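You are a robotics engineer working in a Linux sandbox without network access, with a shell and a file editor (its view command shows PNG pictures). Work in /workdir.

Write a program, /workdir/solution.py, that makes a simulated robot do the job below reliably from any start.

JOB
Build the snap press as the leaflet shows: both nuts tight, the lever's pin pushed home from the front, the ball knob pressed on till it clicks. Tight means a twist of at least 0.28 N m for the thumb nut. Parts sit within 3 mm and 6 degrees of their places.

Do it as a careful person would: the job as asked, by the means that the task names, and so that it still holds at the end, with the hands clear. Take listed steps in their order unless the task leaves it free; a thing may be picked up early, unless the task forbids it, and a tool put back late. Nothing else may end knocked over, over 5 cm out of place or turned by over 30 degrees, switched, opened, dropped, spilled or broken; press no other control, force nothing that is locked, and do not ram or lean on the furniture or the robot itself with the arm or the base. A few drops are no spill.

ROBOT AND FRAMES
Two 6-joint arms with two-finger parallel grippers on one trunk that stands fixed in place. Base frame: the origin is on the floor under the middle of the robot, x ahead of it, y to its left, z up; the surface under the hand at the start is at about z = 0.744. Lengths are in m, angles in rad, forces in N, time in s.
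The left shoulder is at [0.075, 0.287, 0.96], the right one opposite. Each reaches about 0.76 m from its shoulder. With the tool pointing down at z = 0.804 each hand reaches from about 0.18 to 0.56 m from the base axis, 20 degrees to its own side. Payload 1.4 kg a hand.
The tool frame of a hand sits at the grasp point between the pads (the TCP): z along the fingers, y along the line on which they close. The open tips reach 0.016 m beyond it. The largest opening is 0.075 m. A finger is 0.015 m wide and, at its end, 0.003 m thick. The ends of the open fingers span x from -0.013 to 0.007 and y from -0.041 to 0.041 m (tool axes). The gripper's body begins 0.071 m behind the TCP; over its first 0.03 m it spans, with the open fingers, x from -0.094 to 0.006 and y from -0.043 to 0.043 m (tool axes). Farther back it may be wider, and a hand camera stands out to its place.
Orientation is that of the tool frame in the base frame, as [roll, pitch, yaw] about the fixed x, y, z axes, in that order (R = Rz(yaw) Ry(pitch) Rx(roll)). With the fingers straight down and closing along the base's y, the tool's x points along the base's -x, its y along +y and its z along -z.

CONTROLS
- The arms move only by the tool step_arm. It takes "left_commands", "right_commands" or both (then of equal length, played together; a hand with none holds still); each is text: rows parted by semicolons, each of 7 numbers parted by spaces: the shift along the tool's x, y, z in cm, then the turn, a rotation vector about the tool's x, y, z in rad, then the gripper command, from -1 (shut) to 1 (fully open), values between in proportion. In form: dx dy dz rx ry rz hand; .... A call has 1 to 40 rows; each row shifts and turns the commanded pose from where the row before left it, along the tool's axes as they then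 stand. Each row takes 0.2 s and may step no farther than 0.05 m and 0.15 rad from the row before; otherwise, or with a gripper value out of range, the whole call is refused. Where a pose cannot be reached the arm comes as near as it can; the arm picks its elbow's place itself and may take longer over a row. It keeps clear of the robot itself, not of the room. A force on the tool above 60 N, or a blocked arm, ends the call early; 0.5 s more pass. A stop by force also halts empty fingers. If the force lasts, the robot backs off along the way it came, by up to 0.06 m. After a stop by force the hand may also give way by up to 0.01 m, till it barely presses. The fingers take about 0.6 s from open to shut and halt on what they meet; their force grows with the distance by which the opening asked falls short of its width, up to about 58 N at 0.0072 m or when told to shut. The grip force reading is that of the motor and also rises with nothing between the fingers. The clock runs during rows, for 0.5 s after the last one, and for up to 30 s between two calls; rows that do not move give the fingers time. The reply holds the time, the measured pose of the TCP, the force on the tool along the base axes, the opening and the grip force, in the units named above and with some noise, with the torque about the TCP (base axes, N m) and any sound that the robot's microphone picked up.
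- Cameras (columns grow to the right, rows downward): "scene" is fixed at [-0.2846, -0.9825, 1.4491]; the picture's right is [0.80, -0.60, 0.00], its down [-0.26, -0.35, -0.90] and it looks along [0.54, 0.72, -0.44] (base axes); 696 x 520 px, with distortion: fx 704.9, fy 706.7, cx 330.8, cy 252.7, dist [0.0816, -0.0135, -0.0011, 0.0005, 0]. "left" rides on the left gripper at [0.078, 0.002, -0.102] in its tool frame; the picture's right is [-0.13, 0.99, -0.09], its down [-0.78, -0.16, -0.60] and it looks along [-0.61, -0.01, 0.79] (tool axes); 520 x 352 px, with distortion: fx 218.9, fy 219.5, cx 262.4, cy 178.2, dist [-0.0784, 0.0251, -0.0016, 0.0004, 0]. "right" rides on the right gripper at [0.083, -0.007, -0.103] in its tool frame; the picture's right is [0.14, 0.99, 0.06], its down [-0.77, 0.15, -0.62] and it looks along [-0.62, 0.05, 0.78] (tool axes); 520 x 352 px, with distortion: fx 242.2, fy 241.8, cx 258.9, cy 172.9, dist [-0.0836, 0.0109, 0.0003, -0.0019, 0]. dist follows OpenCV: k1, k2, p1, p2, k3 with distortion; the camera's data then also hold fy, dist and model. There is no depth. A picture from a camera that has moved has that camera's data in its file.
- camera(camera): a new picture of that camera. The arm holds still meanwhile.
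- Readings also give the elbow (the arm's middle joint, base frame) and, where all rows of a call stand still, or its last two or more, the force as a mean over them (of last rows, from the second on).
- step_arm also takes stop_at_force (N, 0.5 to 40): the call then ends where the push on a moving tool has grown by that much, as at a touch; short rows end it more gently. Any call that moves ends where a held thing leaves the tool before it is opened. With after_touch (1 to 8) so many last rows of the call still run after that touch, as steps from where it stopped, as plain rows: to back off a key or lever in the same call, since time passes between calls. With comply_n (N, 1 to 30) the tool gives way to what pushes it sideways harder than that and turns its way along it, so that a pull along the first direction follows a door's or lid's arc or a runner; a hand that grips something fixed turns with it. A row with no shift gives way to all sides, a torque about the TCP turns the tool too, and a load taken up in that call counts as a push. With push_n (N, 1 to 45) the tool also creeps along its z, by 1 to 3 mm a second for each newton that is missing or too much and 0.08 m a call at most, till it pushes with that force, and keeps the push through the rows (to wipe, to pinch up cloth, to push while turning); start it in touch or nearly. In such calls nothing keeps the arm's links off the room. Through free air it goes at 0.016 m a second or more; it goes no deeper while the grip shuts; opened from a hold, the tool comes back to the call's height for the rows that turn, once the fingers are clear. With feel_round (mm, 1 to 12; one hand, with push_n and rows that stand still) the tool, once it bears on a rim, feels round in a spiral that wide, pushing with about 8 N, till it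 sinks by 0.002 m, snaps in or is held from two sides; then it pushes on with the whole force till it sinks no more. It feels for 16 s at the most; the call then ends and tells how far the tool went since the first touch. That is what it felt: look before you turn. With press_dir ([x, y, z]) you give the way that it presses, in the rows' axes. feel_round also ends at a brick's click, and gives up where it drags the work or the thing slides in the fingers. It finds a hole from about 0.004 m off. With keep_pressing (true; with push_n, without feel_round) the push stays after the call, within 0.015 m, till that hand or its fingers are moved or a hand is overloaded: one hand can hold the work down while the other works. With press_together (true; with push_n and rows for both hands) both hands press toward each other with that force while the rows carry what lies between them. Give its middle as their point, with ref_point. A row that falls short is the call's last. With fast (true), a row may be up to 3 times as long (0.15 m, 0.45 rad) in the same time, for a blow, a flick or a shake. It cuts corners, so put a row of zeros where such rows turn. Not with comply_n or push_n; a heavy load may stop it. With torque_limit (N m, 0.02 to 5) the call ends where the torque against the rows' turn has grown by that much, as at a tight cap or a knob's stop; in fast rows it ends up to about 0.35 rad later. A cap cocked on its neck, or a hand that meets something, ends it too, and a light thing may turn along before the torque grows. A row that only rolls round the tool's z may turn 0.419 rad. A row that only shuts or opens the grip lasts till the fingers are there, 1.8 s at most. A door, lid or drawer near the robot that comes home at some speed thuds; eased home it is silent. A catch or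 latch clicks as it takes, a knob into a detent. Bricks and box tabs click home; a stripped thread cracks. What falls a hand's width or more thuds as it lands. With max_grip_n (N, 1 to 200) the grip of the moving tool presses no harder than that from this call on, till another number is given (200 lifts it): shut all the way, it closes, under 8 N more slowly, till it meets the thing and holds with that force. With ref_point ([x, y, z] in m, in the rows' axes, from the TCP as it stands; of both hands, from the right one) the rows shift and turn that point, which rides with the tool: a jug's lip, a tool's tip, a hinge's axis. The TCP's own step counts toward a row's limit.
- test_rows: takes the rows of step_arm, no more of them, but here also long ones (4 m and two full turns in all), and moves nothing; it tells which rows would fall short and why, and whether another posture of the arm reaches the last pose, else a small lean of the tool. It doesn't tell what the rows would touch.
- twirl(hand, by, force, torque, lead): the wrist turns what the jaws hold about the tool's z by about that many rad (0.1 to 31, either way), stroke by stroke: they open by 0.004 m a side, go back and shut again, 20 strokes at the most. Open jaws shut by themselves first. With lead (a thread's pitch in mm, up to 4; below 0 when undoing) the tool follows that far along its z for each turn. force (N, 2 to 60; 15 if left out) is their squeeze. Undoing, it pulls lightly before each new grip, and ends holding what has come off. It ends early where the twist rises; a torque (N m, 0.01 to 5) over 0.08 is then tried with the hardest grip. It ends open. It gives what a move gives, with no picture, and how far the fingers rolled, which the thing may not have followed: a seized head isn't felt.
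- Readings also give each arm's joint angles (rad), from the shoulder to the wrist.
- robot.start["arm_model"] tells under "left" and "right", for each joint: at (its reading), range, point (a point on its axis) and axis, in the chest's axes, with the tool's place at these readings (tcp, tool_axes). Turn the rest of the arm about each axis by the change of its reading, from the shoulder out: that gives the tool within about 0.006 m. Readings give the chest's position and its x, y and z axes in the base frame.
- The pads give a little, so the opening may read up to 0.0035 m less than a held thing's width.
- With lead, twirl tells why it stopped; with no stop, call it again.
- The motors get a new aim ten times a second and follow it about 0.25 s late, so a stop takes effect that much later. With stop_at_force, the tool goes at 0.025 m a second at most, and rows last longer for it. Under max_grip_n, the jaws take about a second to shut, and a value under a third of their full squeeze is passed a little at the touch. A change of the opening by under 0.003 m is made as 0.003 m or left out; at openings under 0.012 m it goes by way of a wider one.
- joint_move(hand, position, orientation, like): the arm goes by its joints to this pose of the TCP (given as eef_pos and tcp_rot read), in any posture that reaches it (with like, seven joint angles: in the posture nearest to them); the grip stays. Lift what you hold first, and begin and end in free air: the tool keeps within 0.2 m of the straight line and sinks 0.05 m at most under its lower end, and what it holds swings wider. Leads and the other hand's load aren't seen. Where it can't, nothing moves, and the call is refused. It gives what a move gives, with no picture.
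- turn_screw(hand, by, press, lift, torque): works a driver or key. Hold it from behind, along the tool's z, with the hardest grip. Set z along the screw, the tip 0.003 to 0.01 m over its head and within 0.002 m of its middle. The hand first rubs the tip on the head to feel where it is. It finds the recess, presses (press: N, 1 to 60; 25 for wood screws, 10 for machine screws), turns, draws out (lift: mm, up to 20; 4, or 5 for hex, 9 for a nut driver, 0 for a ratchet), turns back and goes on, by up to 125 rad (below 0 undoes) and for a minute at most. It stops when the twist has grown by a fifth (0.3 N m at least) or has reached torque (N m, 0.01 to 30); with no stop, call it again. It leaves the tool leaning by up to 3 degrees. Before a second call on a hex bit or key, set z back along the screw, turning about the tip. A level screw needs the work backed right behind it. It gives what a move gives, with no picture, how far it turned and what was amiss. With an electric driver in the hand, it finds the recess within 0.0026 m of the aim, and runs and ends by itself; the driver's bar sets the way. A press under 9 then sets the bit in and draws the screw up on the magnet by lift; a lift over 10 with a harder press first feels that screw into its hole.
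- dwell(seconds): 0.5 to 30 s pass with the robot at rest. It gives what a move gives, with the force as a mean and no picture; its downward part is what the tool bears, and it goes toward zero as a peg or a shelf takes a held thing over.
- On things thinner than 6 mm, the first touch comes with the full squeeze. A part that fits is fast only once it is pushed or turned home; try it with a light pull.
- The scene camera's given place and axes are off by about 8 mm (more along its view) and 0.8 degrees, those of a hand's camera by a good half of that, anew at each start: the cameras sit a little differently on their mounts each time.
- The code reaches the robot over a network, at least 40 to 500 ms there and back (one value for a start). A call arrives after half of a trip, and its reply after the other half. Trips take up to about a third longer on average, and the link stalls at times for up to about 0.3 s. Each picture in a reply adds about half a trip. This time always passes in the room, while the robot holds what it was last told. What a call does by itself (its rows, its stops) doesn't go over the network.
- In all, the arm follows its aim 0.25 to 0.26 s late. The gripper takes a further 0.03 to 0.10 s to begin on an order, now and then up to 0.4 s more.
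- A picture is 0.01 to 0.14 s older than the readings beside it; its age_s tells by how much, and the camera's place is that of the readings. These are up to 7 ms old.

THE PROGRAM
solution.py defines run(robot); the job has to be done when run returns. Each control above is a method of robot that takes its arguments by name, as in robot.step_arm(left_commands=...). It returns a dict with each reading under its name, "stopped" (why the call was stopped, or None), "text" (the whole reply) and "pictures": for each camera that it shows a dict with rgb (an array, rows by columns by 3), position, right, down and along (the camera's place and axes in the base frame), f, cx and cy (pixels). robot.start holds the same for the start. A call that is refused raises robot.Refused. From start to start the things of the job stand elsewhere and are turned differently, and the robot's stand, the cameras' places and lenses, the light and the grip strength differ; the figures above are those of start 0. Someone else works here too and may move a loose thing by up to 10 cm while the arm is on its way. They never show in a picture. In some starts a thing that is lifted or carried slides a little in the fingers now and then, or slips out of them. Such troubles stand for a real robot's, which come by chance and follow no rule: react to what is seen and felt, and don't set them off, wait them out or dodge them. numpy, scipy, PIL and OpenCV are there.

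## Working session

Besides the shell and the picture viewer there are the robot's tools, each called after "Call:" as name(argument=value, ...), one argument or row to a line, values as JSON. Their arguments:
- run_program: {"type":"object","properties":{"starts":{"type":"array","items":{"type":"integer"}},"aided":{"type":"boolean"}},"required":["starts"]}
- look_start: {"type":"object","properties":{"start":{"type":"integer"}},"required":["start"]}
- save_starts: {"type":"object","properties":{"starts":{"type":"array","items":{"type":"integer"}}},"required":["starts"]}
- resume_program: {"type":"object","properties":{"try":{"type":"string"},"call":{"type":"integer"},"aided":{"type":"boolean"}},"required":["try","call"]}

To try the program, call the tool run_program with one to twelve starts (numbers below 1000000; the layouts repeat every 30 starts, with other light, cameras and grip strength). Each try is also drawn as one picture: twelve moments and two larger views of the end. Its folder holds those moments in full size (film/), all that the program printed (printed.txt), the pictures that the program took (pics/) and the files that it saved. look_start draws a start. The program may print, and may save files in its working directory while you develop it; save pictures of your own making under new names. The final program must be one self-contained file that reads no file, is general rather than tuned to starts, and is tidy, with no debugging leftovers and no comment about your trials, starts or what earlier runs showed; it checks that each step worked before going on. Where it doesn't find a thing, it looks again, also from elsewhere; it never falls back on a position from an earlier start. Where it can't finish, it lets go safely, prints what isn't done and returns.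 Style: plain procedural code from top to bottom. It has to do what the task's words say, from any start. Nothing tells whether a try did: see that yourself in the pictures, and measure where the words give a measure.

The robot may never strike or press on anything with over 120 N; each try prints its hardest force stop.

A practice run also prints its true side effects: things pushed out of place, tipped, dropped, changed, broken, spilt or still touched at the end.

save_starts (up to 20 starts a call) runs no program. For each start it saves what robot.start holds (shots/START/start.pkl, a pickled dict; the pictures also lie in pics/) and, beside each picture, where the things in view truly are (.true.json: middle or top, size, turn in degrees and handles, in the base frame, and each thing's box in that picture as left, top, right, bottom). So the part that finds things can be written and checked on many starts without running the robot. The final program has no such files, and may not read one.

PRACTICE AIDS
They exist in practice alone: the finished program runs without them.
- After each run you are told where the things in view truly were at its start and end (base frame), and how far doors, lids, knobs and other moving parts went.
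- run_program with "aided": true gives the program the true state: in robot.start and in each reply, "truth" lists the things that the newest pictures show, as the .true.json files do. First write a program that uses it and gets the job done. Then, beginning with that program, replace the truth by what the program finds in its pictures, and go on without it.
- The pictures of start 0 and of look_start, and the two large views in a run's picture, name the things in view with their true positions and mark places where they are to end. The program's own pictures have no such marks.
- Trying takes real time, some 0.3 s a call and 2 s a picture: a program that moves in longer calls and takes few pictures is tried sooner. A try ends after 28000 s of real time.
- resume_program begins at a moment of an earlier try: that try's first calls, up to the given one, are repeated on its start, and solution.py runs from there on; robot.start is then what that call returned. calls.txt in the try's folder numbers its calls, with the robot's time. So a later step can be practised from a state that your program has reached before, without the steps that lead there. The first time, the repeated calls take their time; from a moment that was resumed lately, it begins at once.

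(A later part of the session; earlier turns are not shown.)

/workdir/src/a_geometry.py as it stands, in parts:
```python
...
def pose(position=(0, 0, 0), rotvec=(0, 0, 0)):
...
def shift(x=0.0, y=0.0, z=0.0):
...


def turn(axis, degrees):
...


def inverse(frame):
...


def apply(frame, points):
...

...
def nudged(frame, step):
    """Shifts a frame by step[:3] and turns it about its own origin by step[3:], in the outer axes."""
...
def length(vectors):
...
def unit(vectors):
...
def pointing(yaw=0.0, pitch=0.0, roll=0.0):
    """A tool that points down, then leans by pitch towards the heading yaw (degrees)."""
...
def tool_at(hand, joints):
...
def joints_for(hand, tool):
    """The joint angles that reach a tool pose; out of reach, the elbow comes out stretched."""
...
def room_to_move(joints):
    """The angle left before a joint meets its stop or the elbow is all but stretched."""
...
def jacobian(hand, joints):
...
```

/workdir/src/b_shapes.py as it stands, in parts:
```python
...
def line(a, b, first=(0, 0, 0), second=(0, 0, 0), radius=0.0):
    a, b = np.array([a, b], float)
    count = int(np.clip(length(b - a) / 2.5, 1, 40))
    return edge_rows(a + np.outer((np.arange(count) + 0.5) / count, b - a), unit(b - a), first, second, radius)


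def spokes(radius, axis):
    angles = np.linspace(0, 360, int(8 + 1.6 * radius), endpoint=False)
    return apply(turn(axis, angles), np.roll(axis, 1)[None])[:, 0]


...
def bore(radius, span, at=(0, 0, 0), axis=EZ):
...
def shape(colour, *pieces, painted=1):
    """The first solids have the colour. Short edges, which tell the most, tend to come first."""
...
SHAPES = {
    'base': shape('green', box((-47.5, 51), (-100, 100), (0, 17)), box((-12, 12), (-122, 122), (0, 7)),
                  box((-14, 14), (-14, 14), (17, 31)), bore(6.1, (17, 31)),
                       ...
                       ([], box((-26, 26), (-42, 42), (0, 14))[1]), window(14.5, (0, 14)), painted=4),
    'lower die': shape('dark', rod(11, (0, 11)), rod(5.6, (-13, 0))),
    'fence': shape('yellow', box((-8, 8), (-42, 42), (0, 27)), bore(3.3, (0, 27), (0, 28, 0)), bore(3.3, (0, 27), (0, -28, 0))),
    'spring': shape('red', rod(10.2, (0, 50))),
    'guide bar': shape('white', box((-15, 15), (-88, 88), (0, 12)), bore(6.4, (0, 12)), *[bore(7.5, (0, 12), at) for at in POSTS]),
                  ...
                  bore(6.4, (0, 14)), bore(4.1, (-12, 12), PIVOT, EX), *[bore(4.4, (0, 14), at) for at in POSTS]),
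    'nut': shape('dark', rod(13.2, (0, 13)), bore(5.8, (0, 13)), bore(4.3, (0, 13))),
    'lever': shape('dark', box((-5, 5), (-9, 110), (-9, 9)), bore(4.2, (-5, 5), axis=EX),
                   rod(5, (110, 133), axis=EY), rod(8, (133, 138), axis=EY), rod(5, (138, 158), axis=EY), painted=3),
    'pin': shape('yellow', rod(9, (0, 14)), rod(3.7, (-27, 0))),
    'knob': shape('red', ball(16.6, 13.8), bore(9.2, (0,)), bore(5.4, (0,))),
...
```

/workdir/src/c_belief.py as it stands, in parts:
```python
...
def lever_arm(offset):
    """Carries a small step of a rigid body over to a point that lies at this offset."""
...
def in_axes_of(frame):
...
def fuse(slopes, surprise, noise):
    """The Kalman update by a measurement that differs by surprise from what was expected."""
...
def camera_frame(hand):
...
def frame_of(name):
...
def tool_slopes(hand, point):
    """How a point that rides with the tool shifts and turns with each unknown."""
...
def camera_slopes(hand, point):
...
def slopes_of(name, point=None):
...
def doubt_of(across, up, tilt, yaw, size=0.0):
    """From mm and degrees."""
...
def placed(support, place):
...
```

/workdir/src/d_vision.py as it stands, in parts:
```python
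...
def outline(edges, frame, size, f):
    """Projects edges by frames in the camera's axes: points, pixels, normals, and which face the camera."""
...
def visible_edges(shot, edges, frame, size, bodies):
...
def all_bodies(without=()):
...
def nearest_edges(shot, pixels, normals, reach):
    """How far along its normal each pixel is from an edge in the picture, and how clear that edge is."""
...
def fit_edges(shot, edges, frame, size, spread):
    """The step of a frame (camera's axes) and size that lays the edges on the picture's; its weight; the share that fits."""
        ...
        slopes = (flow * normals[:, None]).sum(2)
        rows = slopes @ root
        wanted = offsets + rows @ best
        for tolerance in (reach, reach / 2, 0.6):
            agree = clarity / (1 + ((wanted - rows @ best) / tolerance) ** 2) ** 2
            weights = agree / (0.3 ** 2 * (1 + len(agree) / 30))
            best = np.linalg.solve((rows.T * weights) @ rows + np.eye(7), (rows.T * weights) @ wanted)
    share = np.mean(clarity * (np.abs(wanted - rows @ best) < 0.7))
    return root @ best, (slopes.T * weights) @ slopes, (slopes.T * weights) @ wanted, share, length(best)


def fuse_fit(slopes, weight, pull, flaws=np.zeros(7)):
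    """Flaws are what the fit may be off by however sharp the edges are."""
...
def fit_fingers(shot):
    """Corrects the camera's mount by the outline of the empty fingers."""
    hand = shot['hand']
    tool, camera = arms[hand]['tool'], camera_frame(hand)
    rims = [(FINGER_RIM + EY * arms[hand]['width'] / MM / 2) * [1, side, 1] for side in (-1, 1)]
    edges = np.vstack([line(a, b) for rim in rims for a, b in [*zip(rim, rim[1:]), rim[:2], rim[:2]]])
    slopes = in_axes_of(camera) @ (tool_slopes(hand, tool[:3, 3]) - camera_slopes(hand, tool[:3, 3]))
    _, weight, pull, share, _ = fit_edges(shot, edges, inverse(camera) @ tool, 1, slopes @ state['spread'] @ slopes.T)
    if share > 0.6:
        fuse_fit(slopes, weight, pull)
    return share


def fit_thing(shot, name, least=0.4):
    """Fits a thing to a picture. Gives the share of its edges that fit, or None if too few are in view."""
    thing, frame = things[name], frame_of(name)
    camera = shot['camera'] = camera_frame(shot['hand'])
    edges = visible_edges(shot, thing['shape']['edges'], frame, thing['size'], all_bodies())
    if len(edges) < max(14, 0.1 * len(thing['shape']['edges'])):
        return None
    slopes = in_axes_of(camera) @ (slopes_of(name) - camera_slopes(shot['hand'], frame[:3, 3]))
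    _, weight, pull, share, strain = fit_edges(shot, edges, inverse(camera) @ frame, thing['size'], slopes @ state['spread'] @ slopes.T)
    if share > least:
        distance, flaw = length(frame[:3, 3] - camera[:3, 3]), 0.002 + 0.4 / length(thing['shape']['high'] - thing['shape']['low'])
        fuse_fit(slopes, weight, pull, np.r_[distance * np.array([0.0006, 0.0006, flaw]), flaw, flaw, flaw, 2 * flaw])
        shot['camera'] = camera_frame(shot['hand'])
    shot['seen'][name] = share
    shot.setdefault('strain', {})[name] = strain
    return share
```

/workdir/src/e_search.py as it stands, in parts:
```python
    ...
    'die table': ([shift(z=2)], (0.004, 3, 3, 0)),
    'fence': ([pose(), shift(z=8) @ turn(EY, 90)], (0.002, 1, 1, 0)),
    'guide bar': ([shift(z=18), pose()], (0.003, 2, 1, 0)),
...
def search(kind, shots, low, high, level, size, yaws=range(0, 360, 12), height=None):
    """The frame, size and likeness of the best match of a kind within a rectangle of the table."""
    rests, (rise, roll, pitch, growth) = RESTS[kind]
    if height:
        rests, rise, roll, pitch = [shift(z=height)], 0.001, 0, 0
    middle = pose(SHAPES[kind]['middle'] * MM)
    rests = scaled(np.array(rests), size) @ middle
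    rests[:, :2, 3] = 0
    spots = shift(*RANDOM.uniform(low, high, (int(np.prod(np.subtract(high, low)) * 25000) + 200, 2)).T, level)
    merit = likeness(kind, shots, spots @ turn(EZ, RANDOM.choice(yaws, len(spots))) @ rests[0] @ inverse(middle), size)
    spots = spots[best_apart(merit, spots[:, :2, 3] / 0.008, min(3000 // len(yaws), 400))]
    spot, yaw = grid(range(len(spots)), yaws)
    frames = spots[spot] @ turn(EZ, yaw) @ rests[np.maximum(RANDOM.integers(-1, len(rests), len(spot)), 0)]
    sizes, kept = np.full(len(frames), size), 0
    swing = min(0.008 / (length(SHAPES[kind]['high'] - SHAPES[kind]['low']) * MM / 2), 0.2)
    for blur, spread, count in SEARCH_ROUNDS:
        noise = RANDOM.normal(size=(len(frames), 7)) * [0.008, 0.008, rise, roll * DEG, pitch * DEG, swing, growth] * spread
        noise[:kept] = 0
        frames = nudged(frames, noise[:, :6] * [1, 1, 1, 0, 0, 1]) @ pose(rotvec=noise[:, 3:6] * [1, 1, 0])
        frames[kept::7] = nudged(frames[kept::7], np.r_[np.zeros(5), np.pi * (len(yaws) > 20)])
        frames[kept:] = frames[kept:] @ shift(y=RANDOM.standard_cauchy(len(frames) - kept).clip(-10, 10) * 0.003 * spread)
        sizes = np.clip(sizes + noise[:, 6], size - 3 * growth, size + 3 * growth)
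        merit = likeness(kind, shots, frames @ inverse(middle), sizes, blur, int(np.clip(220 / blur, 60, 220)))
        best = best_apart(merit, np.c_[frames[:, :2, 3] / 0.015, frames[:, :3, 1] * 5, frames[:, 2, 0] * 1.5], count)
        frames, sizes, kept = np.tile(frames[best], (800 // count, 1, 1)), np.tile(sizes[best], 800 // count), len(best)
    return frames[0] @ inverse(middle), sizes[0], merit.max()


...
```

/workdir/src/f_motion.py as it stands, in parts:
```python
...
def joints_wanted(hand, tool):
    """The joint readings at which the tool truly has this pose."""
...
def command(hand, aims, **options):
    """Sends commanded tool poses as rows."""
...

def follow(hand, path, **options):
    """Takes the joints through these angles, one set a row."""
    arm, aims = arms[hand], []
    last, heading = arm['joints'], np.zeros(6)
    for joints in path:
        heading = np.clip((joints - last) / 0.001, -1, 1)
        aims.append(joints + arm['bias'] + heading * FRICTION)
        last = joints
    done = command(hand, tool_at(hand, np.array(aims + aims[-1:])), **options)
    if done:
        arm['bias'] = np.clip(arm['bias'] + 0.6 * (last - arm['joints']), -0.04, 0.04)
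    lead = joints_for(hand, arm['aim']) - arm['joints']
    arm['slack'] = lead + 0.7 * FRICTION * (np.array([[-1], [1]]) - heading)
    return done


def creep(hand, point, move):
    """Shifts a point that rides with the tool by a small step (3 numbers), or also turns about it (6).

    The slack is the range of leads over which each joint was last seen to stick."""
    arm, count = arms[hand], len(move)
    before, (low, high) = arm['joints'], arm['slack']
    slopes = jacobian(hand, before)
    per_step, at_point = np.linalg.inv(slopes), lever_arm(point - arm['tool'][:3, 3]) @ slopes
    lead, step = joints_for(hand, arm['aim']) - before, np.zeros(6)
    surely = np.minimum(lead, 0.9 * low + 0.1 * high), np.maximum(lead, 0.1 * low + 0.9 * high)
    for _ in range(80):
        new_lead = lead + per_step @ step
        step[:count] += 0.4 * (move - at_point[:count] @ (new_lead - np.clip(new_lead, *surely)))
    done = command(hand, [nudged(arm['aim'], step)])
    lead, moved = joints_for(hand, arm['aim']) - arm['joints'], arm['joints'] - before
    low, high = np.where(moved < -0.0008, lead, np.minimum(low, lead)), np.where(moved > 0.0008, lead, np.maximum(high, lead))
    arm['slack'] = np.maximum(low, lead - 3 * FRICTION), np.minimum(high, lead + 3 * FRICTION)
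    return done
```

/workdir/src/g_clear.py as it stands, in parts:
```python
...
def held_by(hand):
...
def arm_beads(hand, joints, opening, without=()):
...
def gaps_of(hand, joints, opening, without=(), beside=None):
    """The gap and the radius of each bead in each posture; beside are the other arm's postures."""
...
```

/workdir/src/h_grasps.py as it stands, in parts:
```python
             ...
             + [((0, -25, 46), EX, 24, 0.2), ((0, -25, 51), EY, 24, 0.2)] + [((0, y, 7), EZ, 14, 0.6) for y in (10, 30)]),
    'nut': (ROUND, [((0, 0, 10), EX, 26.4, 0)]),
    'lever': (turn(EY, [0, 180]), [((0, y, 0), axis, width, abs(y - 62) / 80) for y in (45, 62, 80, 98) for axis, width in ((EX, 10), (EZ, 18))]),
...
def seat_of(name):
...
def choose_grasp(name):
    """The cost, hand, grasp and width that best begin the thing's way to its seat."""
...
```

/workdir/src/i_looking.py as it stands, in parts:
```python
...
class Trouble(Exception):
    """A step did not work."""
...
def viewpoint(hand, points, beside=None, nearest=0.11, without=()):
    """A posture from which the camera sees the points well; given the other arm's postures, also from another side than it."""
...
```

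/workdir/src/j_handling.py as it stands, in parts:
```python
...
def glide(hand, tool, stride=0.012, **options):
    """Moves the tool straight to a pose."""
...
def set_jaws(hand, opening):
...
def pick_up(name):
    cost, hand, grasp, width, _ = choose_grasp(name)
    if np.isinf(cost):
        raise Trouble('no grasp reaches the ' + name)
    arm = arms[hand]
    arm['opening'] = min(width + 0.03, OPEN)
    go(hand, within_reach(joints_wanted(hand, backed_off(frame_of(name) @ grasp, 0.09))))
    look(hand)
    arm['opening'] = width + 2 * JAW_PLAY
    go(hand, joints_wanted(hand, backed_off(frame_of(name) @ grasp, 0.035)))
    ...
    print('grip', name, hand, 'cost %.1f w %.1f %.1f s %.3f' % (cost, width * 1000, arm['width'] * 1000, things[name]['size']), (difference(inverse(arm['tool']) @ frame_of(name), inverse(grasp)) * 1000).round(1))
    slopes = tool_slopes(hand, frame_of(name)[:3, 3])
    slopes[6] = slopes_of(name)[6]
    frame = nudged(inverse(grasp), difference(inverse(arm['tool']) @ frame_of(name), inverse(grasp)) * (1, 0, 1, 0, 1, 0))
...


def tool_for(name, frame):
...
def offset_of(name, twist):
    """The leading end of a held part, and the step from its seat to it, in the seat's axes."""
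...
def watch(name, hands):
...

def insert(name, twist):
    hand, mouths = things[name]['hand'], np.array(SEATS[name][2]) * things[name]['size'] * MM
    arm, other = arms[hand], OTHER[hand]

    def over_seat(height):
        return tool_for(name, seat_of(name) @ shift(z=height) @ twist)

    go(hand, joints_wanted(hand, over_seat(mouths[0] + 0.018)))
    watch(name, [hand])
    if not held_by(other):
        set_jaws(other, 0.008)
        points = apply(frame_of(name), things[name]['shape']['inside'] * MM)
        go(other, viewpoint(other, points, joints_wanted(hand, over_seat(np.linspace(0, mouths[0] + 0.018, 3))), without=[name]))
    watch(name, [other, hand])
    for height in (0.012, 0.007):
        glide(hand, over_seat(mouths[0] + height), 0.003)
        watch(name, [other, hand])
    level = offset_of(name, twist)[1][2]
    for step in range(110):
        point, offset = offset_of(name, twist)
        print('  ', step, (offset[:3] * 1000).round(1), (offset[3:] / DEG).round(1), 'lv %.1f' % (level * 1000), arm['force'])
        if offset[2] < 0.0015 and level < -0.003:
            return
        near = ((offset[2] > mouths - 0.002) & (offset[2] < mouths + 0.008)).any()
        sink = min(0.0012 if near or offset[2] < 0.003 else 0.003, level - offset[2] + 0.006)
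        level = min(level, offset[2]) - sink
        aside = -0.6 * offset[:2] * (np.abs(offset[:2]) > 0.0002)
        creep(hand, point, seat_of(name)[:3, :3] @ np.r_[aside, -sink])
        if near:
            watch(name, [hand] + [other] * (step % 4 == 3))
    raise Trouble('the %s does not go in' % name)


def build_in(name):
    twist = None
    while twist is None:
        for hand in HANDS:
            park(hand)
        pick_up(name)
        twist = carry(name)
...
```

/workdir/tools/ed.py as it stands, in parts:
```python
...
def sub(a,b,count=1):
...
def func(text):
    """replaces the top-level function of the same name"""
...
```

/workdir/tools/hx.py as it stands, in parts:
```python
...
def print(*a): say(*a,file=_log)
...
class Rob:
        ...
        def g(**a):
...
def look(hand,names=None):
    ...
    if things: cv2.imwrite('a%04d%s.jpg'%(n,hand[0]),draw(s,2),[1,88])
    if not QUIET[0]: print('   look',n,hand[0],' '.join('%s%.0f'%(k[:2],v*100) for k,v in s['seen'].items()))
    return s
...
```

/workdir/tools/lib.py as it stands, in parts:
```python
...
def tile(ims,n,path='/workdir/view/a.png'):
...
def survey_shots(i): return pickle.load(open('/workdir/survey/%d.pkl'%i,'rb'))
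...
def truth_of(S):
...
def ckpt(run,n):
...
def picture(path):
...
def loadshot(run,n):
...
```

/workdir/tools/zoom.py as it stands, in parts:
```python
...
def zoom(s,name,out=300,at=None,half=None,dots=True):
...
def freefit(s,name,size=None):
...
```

View /workdir/view/a.png

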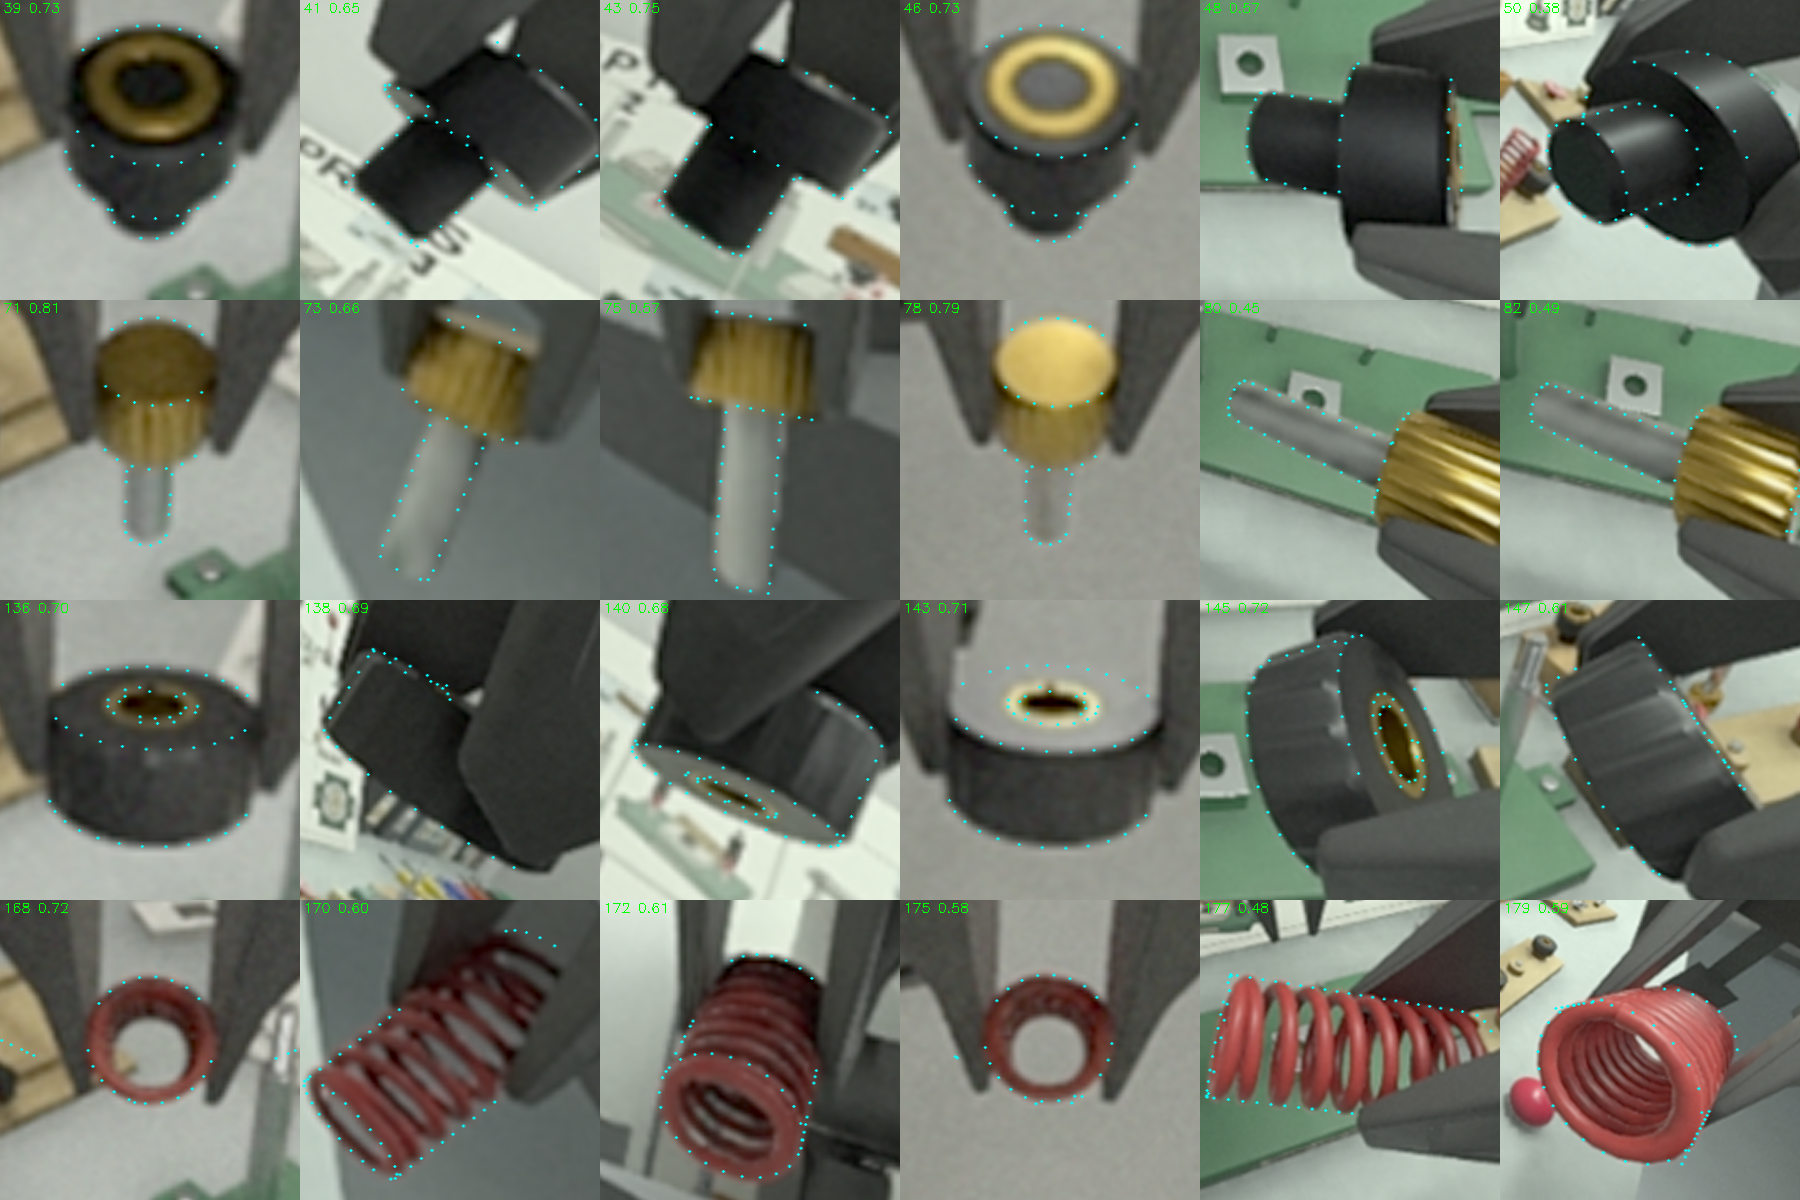

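```bash
cd /workdir/tools; cat > cal.py <<'E'
from zoom import *
eq=lambda a,b:np.abs(a-b)<0.06
def rules_of(E,planes,rounds):
    """planes: (axis,value,mirrored[,mask]); rounds: (centre,axis,radius) mirrored in y"""
    P=E[:,:3]; out={}
    for ax,v,mir in planes:
        d=np.zeros((len(E),13)); m=eq(np.abs(P[:,ax]) if mir else P[:,ax],v)&((np.abs(E[:,6+ax])>.999)|(np.abs(E[:,9+ax])>.999)); d[m,ax]=np.sign(P[m,ax]) if mir else 1; out['%s%g'%('xyz'[ax],v)]=d
    for c,ax,r,mir in rounds:
        sg=np.ones((len(E),3)); sg[:,1]=np.sign(P[:,1]) if mir else 1
        o=P-np.array(c)*sg; o[:,ax]=0; rr=length(o); circ=eq(rr,r)&(np.abs((o*E[:,3:6]).sum(1))<.01)&(np.abs(E[:,3+ax])<.01); sil=eq(rr,0)&eq(np.abs(E[:,12]),r)
        d=np.zeros((len(E),13)); d[circ,:3]=unit(o[circ]); d[sil,12]=np.sign(E[sil,12]); out['r%g'%r]=d
        for k in range(3):
            if c[k]: d=np.zeros((len(E),13)); d[circ|sil,k]=sg[circ|sil,k]; key='c%s%g'%('xyz'[k],c[k]); out[key]=out.get(key,0)+d
    return out
def calibrate(name,shots,planes,rounds,fixed=()):
    H=0;g=0;n=0
    for run,k in shots:
        s=loadshot(run,k)
        if name not in things or (s['was'].get(name) or 0)<.45 or length((camera_frame(s['hand'])-frame_of(name))[:3,3])>.27: continue
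        if (freefit(s,name) or 0)<.5: continue
        t=things[name]; F=inverse(camera_frame(s['hand']))@frame_of(name); E=visible_edges(s,t['shape']['edges'],frame_of(name),t['size'],all_bodies())
        _,px,nr,_=outline(E,F,t['size'],s['f']); off,cl=nearest_edges(s,px,nr,2); w=cl/(1+(off/1.0)**2)**2
        R=rules_of(E,planes,rounds)
        A=np.array([((outline(E+.01*d,F,t['size'],s['f'])[1]-px)*nr).sum(1)/.01 for d in R.values()]).T
        B=np.array([((outline(E,nudged(F,d*1e-4),t['size'],s['f'])[1]-px)*nr).sum(1)/1e-4 for d in np.eye(6)]).T
        Pm=np.diag(w)-(B*w[:,None])@np.linalg.solve((B.T*w)@B+10*np.eye(6),B.T*w); H=H+A.T@Pm@A; g=g+A.T@Pm@off; n+=1
    H=H+np.diag([1e6 if k in fixed else .5 for k in R]); x=np.linalg.solve(H,g); sd=np.sqrt(np.diag(np.linalg.inv(H)))*.4
    print(name,n,' '.join('%s%+.2f(%.2f)'%a for a in zip(R,x,sd)))
def shots_of(*runs,step=1): return [(r,int(f[-8:-4])) for r in runs for f in sorted(glob.glob('/workdir/runs/%s/s*.pkl'%r))][::step]
E
cat > /tmp/a.py <<'E'
from cal import *
for S in (shots_of('019_start16'),shots_of('018_start0')):
  calibrate('base',S,[(0,-47.5,0),(0,51,0),(1,100,1),(2,0,0),(2,17,0),(0,12,1),(1,122,1),(2,7,0),(0,14,1),(1,14,1),(2,31,0),(2,102,0),(2,127,0),(2,35,0)],[((0,70,0),2,7,1),((0,70,0),2,3.7,1),((0,0,0),2,6.1,0),((39,28,0),2,2.6,1)],['cy70','z17'])
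S=shots_of('019_start16','018_start0')
calibrate('guide bar',S,[(0,15,1),(1,88,1),(2,0,0),(2,12,0)],[((0,70,0),2,7.5,1),((0,0,0),2,6.4,0)],['y88','z0'])
calibrate('head',S,[(0,15,1),(1,88,1),(2,0,0),(2,14,0),(0,5.5,1),(0,12,1),(1,-37,0),(1,-13,0),(2,58,0),(2,37,0)],[((0,70,0),2,4.4,1),((0,0,0),2,6.4,0),((0,-24,47),0,4.1,0)],['y88','z0'])
calibrate('lever',S,[(0,5,1),(2,9,0),(2,-9,0)]+[(1,v,0) for v in(-9,110,133,138,158)],[((0,0,0),0,4.2,0),((0,0,0),1,5,0),((0,0,0),1,8,0)],['y158'])
calibrate('fence',S,[(0,8,1),(1,42,1),(2,27,0)],[((0,28,0),2,3.3,1)],['y42'])
calibrate('lower die',S,[(2,11,0),(2,-13,0)],[((0,0,0),2,11,0),((0,0,0),2,5.6,0)],['r11'])
calibrate('pin',S,[(2,14,0),(2,-27,0)],[((0,0,0),2,9,0),((0,0,0),2,3.7,0)],['z-27'])
calibrate('ram',S,[(2,62,0),(2,8,0),(2,-26,0)],[((0,0,0),2,10,0),((0,0,0),2,6,0)],['z62'])
calibrate('nut 1',S,[(2,13,0)],[((0,0,0),2,r,0) for r in(13.2,5.8,4.3)],['z13'])
print([(t['size'],t['tilt']) for i in (1,2,12,15) for t in truth_of(survey_shots(i)) if t['name']=='press lever'])
E
OMP_NUM_THREADS=1 python - < /tmp/a.py; python - <<'E'
from zoom import *
ims=[]
for name,ns,at,half in(('ram',(104,106,108,111,113,115),None,None),('lever',(233,235,237,242,244),(0,135,0),32),('lever',(235,237,242,244),(0,5,0),25),('head',(268,270,275,277),(0,-20,32),42),('guide bar',(297,306),(0,70,0),25),('fence',(203,210,213),None,None)):
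    for n in ns:
        s=loadshot('019_start16',n); sh=freefit(s,name); ims.append(zoom(s,name,at=at,half=half))
tile(ims,6)
E
```

```text
base 9 x-47.5+0.16(0.08) x51-0.20(0.10) y100-0.33(0.07) z0+0.18(0.11) z17+0.00(0.00) x12-0.07(0.09) y122-0.03(0.11) z7+0.09(0.11) x14-0.15(0.06) y14-0.10(0.05) z31-0.08(0.07) z102-0.18(0.12) z127-0.24(0.15) z35+0.02(0.12) r7-0.08(0.02) cy70+0.00(0.00) r3.7-0.02(0.03) r6.1-0.09(0.07) r2.6+0.03(0.04) cx39-0.06(0.09) cy28+0.00(0.06)
base 19 x-47.5+0.03(0.06) x51+0.07(0.06) y100-0.34(0.09) z0+0.40(0.05) z17-0.00(0.00) x12+0.23(0.14) y122+0.06(0.15) z7+0.44(0.10) x14-0.12(0.07) y14-0.01(0.04) z31+0.15(0.06) z102+0.42(0.12) z127+0.39(0.13) z35+0.01(0.09) r7+0.03(0.01) cy70-0.00(0.00) r3.7-0.01(0.01) r6.1-0.09(0.08) r2.6+0.06(0.02) cx39+0.26(0.05) cy28+0.02(0.06)
guide bar 14 x15-0.22(0.04) y88+0.00(0.00) z0-0.00(0.00) z12+0.03(0.09) r7.5+0.01(0.03) cy70-0.19(0.15) r6.4-0.00(0.03)
head 13 x15-0.10(0.02) y88-0.00(0.00) z0+0.00(0.00) z14-0.15(0.03) x5.5+0.05(0.04) x12-0.13(0.02) y-37+0.07(0.05) y-13-0.02(0.05) z58+0.04(0.06) z37+0.07(0.09) r4.4+0.00(0.02) cy70+0.12(0.04) r6.4+0.04(0.04) r4.1+0.07(0.03) cy-24+0.04(0.06) cz47+0.03(0.06)
lever 15 x5-0.04(0.02) z9-0.13(0.06) z-9+0.22(0.06) y-9+0.30(0.22) y110+0.37(0.16) y133+0.41(0.14) y138+0.21(0.14) y158-0.00(0.00) r4.2+0.22(0.12) r5-0.12(0.02) r8-0.22(0.04)
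fence 14 x8-0.04(0.02) y42+0.00(0.00) z27-0.17(0.07) r3.3-0.04(0.03) cy28-0.05(0.05)
lower die 16 z11-0.02(0.09) z-13+0.19(0.10) r11+0.00(0.00) r5.6+0.13(0.05)
pin 6 z14+0.26(0.21) z-27+0.00(0.00) r9-0.00(0.23) r3.7+0.17(0.08)
ram 18 z62+0.00(0.00) z8+0.14(0.04) z-26+0.59(0.25) r10+0.10(0.03) r6+0.03(0.02)
nut 1 13 z13-0.00(0.00) r13.2+0.06(0.10) r5.8+0.15(0.05) r4.3-0.05(0.05)
[([0.018, 0.016, 0.167], 90), ([0.018, 0.016, 0.166], 91), ([0.018, 0.016, 0.166], 91), ([0.018, 0.016, 0.166], 91)]
```

View /workdir/view/a.png

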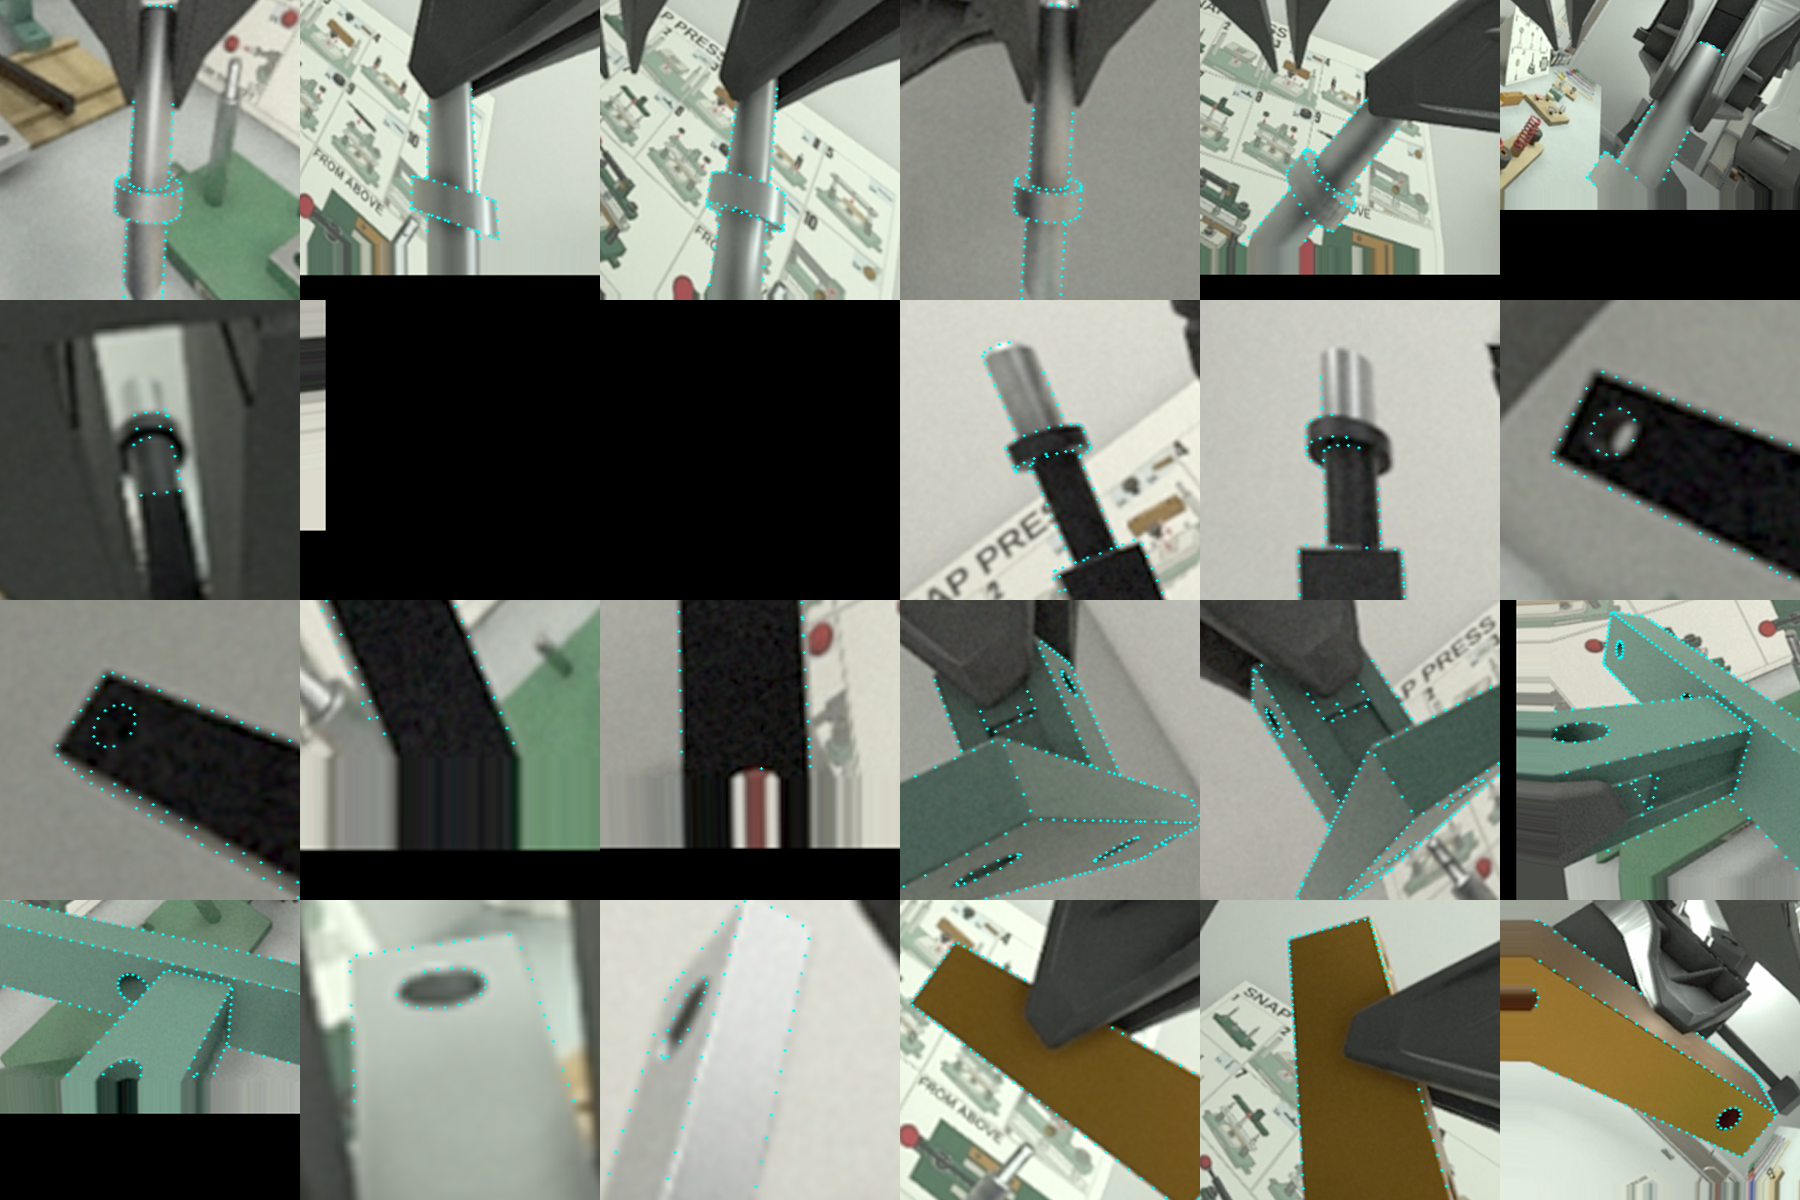

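```bash
cd /workdir/tools
python - <<'E'
from ed import *
sub("length(b - a) / 2.5, 1, 40)","length(b - a) / 1.5, 1, 40)")
sub("int(8 + 1.6 * radius)","int(12 + 2.5 * radius)")
sub("box((-47.5, 51), (-100, 100), (0, 17))","box((-47.5, 51), (-99.7, 99.7), (0, 17))")
sub("rod(11, (0, 11)), rod(5.6, (-13, 0))","rod(11, (0, 11)), rod(5.75, (-13, 0)), bore(8, (5, 11.3)), bore(4.6, (5, 11.3))")
sub("rod(3.7, (-27, 0))","rod(3.8, (-27, 0))")
sub("shape('red', rod(10.2, (0, 50)))","shape('red', rod(10.2, (0, 50)), bore(7.7, (0, 50)))")
sub("rod(13.2, (0, 13)), bore(5.8,","rod(13.4, (0, 13)), bore(5.9,")
sub("EX, 26.4, 0)","EX, 28, 0)")
sub("wanted, share, length(best)","wanted, share")
sub("_, weight, pull, share, _ = fit_edges","_, weight, pull, share = fit_edges")
func('''
def fit_thing(shot, name, least=0.4):
    """Fits a thing to a picture. Gives the share of its edges that fit, or None if too few are in view."""
    thing, frame, hand = things[name], frame_of(name), shot['hand']
    camera = shot['camera'] = camera_frame(hand)
    edges = visible_edges(shot, thing['shape']['edges'], frame, thing['size'], all_bodies())
    if len(edges) < max(16, 0.07 * len(thing['shape']['edges'])):
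        return None
    slopes = in_axes_of(camera) @ (slopes_of(name) - camera_slopes(hand, frame[:3, 3]))
    spread = slopes @ state['spread'] @ slopes.T
    slots = arms[hand]['slots'][PLAY][1:] if name == 'base' else thing['slots'][:6]
    jolt = slopes[:, slots] * doubt_of(1.5, 1.5, 1, 1)[:6]
    near, wide = [fit_edges(shot, edges, inverse(camera) @ frame, thing['size'], spread + more) for more in (0, jolt @ jolt.T)]
    jolted = wide[3] > max(near[3], least) + 0.07
    step, weight, pull, share = wide if jolted else near
    if jolted:
        state['spread'][slots, slots] += np.linalg.solve(slopes[:6, slots], step[:6]) ** 2 + doubt_of(0.3, 0.3, 0.2, 0.2)[:6] ** 2
    if share > least:
        distance, flaw = length(frame[:3, 3] - camera[:3, 3]), 0.002 + 0.4 / length(thing['shape']['high'] - thing['shape']['low'])
        fuse_fit(slopes, weight, pull, np.r_[distance * np.array([0.0006, 0.0006, flaw]), flaw, flaw, flaw, 2 * flaw])
        shot['camera'] = camera_frame(hand)
    shot['seen'][name] = share
    shot.setdefault('jolted', {})[name] = jolted
    return share
''')
func('''
def follow(hand, path, **options):
    """Takes the joints through these angles, one set a row."""
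    arm, aims = arms[hand], []
    last = arm['joints']
    for joints in path:
        arm['heading'] = np.clip((joints - last) / 0.001, -1, 1)
        aims.append(joints + arm['bias'] + arm['heading'] * FRICTION)
        last = joints
    done = command(hand, tool_at(hand, np.array(aims + aims[-1:])), **options)
    print('      follow', ((last - arm['joints']) * 1000).round(0), arm['heading'].round(0), (arm['bias'] * 1000).round(0), len(path))
    if done:
        arm['bias'] = np.clip(arm['bias'] + 0.2 * (last - arm['joints']), -0.02, 0.02)
    return done
''')
func('''
def creep(hand, point, move):
    """Shifts a point that rides with the tool by a small step (3 numbers), or also turns about it (6)."""
    arm, count = arms[hand], len(move)
    before, play, step = arm['joints'], 0.6 * FRICTION, np.zeros(6)
    slopes = jacobian(hand, before)
    per_step, at_point = np.linalg.inv(slopes), lever_arm(point - arm['tool'][:3, 3]) @ slopes
    for _ in range(80):
        lead = arm['heading'] * play + per_step @ step
        step[:count] += 0.4 * (move - at_point[:count] @ (lead - np.clip(lead, -play, play)))
    done = command(hand, [nudged(arm['aim'], step)])
    moved = arm['joints'] - before
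    arm['heading'] = np.where(np.abs(moved) > 0.0012, np.sign(moved), np.clip(lead / play, -1, 1))
    return done
''')
func('''
def insert(name, twist):
    hand, mouths = things[name]['hand'], np.array(SEATS[name][2]) * things[name]['size'] * MM
    arm, other, form = arms[hand], OTHER[hand], things[name]['shape']

    def over_seat(height):
        return tool_for(name, seat_of(name) @ shift(z=height) @ twist)

    go(hand, joints_wanted(hand, over_seat(mouths[0] + 0.018)))
    watch(name, [hand])
    glide(hand, over_seat(mouths[0] + 0.01), 0.003)
    if not held_by(other):
        set_jaws(other, 0.008)
        points = apply(frame_of(name), form['rim'][form['rim'][:, 2] < form['low'][2] + 20, :3] * MM)
        go(other, viewpoint(other, points, joints_wanted(hand, over_seat(np.linspace(0, mouths[0] + 0.01, 3))), 0.12 + form['high'][1] * 0.5 * MM, [name]))
    watch(name, [other, hand, other])
    level, stuck, centre = offset_of(name, twist)[1][2], 0, np.zeros(2)
    lowest = level
    for step in range(150):
        point, offset = offset_of(name, twist)
        print('  ', step, (offset[:3] * 1000).round(1), (offset[3:] / DEG).round(1), 'lv %.1f' % (level * 1000), stuck, arm['force'])
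        height = offset[2]
        if height < 0.0015 and level < -0.004:
            return
        near = ((height > mouths - 0.003) & (height < mouths + 0.007)).any()
        if height < lowest - 0.0012:
            centre = offset[:2] if stuck > 3 else centre
            lowest, stuck = height, 0
        press = 0.005 + min(stuck, 50) * 0.0001
        stuck += height - level > press - 0.001
        aside = centre + 0.0003 * np.sqrt(stuck) * np.array([np.cos(3.5 * np.sqrt(stuck)), np.sin(3.5 * np.sqrt(stuck))]) - offset[:2]
        sink = 0.003 if not near else 0.001 if length(aside) < 0.0005 or stuck else 0.0005
        sink = min(sink, level - height + press)
        level = min(level, height) - sink
        creep(hand, point, seat_of(name)[:3, :3] @ np.r_[(0.8 if near or stuck else 0.4) * aside * (length(aside) > 0.0002), -sink])
        if near and stuck < 4:
            watch(name, [hand] + [other] * (step % 3 == 2))
    raise Trouble('the %s does not go in' % name)
''')
sub("""    slopes = tool_slopes(hand, frame_of(name)[:3, 3])
    slopes[6]""","""    if name == 'die table' and abs(arm['width'] - 0.052 * things[name]['size']) < 0.002:
        fuse(slopes_of(name)[6:], np.log([(arm['width'] + 0.00085) / 0.052 / things[name]['size']]), 0.002)
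    slopes = tool_slopes(hand, frame_of(name)[:3, 3])
    slopes[6]""")
s=open('hx.py').read().replace("'%s%.0f'%(k[:2],v*100)","'%s%.0f%s'%(k[:2],v*100,'!'*int(s['jolted'][k]))"); open('hx.py','w').write(s)
E
cat > /tmp/a.py <<'E'
from lib import *
def why(name,h,T,op):
    q=joints_wanted(h,T[None]); g,r=gaps_of(h,q,np.array([op]),[name]); k=g[0].argmin(); c,_=arm_beads(h,q,np.array([op])); print(name,'room %.2f'%room_to_move(q)[0],'bead',k,r[k],'gap %.1f'%(g[0,k]*1000),apply(inverse(frame_of('base')),c[0,k:k+1])*1000)
ckpt('018_start0',99)
for h in HANDS: arms[h]['joints']=joints_for(h,PARKED[h])
for n in ('lower die','rack','pin','ram','leaflet 1'): print(n,(inverse(frame_of('base'))@frame_of(n))[:3,3]*1000,frame_of(n)[:3,2])
print(choose_grasp('lower die')[:2])
for p in(0,15,30): why('lower die','right',pose(placed('lower die',shift(z=9.5))[:3,3])@pointing(10,p)@shift(z=-PAD),.032)
loadshot('019_start16',190)
for h in HANDS: arms[h]['joints']=joints_for(h,PARKED[h])
print((inverse(frame_of('base'))@frame_of('knob'))*1000)
E
python - < /tmp/a.py
```

```text
lower die [  67.414 -155.908   31.416] [-0.022 -0.001  1.   ]
rack [  55.318 -208.076    4.048] [0. 0. 1.]
pin [  52.482 -208.589   30.445] [-0.019  0.016  1.   ]
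ram [  39.765 -261.198   33.323] [-0.005 -0.002  1.   ]
leaflet 1 [129.552   9.892   0.   ] [0. 0. 1.]
(np.float64(inf), 'left')
lower die room 0.31 bead 2 0.002 gap -4.1 [[  60.971 -138.939   36.136]]
lower die room 0.53 bead 2 0.002 gap -5.0 [[  62.126 -138.761   35.236]]
lower die room 0.71 bead 2 0.002 gap -5.6 [[  63.472 -138.553   34.67 ]]Traceback (most recent call last):
  File "<stdin>", line 9, in <module>
  File "/workdir/tools/lib.py", line 44, in loadshot
    d=pickle.load(open('/workdir/runs/%s/s%04d.pkl'%(run,n),'rb')); arms.clear(); arms.update(d['arms']); things.clear(); things.update(d['things']); state.update(spread=np.float64(d['spread'])+1e-11*np.eye(len(d['spread'])),readings=d['readings'])
                  ~~~~^^^^^^^^^^^^^^^^^^^^^^^^^^^^^^^^^^^^^^^^^^^
FileNotFoundError: [Errno 2] No such file or directory: '/workdir/runs/019_start16/s0190.pkl'
```

```bash
cd /workdir/tools; python - <<'E'
from ed import *
sub("""    return frames[0] @ inverse(middle), sizes[0], merit.max()""","""    if not roll:
        frames[0, 2, 3] = level + rests[0, 2, 3]
    return frames[0] @ inverse(middle), sizes[0], merit.max()""")
sub("'fence': ([pose(), shift(z=8) @ turn(EY, 90)], (0.002, 1, 1, 0))","'fence': ([pose(), shift(z=8) @ turn(EY, 90)], (0.002, 2, 2, 0))")
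E
```

```text
(no output)
```

Call:
run_program(
  starts=[16,20],
)

```text
start 16: the program crashed; ended at 1 s after 1 calls; force stops 0; side effects: none; picture: runs/020_start16/film.png
truly, at the start (base frame, m): die table middle [0.665, 0.318, 0.752], turned -22.0 degrees; edge fence middle [0.49, -0.409, 0.758], turned 74.0 degrees; lower die middle [0.497, -0.179, 0.779], turned -158.0 degrees; return spring middle [0.425, -0.152, 0.793], turned -100.0 degrees; return spring middle [0.407, -0.26, 0.793], turned -100.0 degrees; guide bar middle [0.356, 0.258, 0.768], turned 93.0 degrees; ram middle [0.504, -0.292, 0.797], turned -127.0 degrees; press head middle [0.473, 0.397, 0.782], turned -100.0 degrees; press lever middle [0.41, 0.278, 0.771], turned 86.0 degrees; pivot pin middle [0.501, -0.236, 0.774], turned -54.0 degrees; thumb nut middle [0.416, -0.206, 0.775], turned -41.0 degrees; thumb nut middle [0.397, -0.313, 0.775], turned 111.0 degrees; ball knob middle [0.34, -0.132, 0.76], turned -83.0 degrees; cone spring middle [0.375, -0.535, 0.775], turned -114.0 degrees; tension disc middle [0.396, -0.487, 0.769], turned -114.0 degrees; tension nut middle [0.426, -0.558, 0.773], turned -114.0 degrees
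truly, at the end (base frame, m): die table middle [0.665, 0.318, 0.752], turned -22.0 degrees; edge fence middle [0.49, -0.409, 0.758], turned 74.0 degrees; lower die middle [0.497, -0.179, 0.779], turned -158.0 degrees; return spring middle [0.425, -0.152, 0.793], turned -100.0 degrees; return spring middle [0.407, -0.26, 0.793], turned -100.0 degrees; guide bar middle [0.356, 0.258, 0.768], turned 93.0 degrees; ram middle [0.504, -0.292, 0.797], turned -127.0 degrees; press head middle [0.473, 0.397, 0.782], turned -100.0 degrees; press lever middle [0.41, 0.278, 0.771], turned 86.0 degrees; pivot pin middle [0.501, -0.236, 0.774], turned -54.0 degrees; thumb nut middle [0.416, -0.206, 0.775], turned -41.0 degrees; thumb nut middle [0.397, -0.313, 0.775], turned 111.0 degrees; ball knob middle [0.34, -0.132, 0.76], turned -83.0 degrees; cone spring middle [0.375, -0.535, 0.775], turned -114.0 degrees; tension disc middle [0.396, -0.487, 0.769], turned -114.0 degrees; tension nut middle [0.426, -0.558, 0.773], turned -114.0 degrees
Traceback (most recent call last):
  File "solution.py", line 5, in run
    for h in HANDS: park(h)
                    ~~~~^^^
  File "/workdir/src/i_looking.py", line 22, in park
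    go(hand, joints)
    ~~^^^^^^^^^^^^^^
  File "/workdir/src/i_looking.py", line 16, in go
    raise Trouble('the %s arm was stopped' % hand)
lib.Trouble: the left arm was stopped

start 20: the program crashed; ended at 1 s after 1 calls; force stops 0; side effects: none; picture: runs/020_start20/film.png
truly, at the start (base frame, m): die table middle [0.61, 0.469, 0.751], turned -66.0 degrees; edge fence middle [0.638, -0.217, 0.757], turned 143.0 degrees; lower die middle [0.444, -0.095, 0.778], turned -164.0 degrees; return spring middle [0.336, -0.063, 0.791], turned -75.0 degrees; return spring middle [0.365, -0.167, 0.791], turned -75.0 degrees; guide bar middle [0.294, 0.325, 0.767], turned 79.0 degrees; ram middle [0.484, -0.199, 0.796], turned -177.0 degrees; press head middle [0.457, 0.459, 0.776], turned -143.0 degrees; press lever middle [0.364, 0.37, 0.77], turned -91.0 degrees; pivot pin middle [0.464, -0.147, 0.772], turned 138.0 degrees; thumb nut middle [0.351, -0.115, 0.773], turned 118.0 degrees; thumb nut middle [0.379, -0.219, 0.773], turned -11.0 degrees; ball knob middle [0.407, 0.009, 0.759], turned -67.0 degrees; cone spring middle [0.353, -0.374, 0.777], turned -79.0 degrees; tension disc middle [0.343, -0.317, 0.771], turned -79.0 degrees; tension nut middle [0.415, -0.363, 0.775], turned -79.0 degrees
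truly, at the end (base frame, m): die table middle [0.61, 0.469, 0.751], turned -66.0 degrees; edge fence middle [0.638, -0.217, 0.757], turned 143.0 degrees; lower die middle [0.444, -0.095, 0.778], turned -164.0 degrees; return spring middle [0.336, -0.063, 0.791], turned -75.0 degrees; return spring middle [0.365, -0.167, 0.791], turned -75.0 degrees; guide bar middle [0.294, 0.325, 0.767], turned 79.0 degrees; ram middle [0.484, -0.199, 0.796], turned -177.0 degrees; press head middle [0.457, 0.459, 0.776], turned -143.0 degrees; press lever middle [0.364, 0.37, 0.77], turned -91.0 degrees; pivot pin middle [0.464, -0.147, 0.772], turned 138.0 degrees; thumb nut middle [0.351, -0.115, 0.773], turned 118.0 degrees; thumb nut middle [0.379, -0.219, 0.773], turned -11.0 degrees; ball knob middle [0.407, 0.009, 0.759], turned -67.0 degrees; cone spring middle [0.353, -0.374, 0.777], turned -79.0 degrees; tension disc middle [0.343, -0.317, 0.771], turned -79.0 degrees; tension nut middle [0.415, -0.363, 0.775], turned -79.0 degrees
Traceback (most recent call last):
  File "solution.py", line 5, in run
    for h in HANDS: park(h)
                    ~~~~^^^
  File "/workdir/src/i_looking.py", line 22, in park
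    go(hand, joints)
    ~~^^^^^^^^^^^^^^
  File "/workdir/src/i_looking.py", line 16, in go
    raise Trouble('the %s arm was stopped' % hand)
lib.Trouble: the left arm was stopped
```

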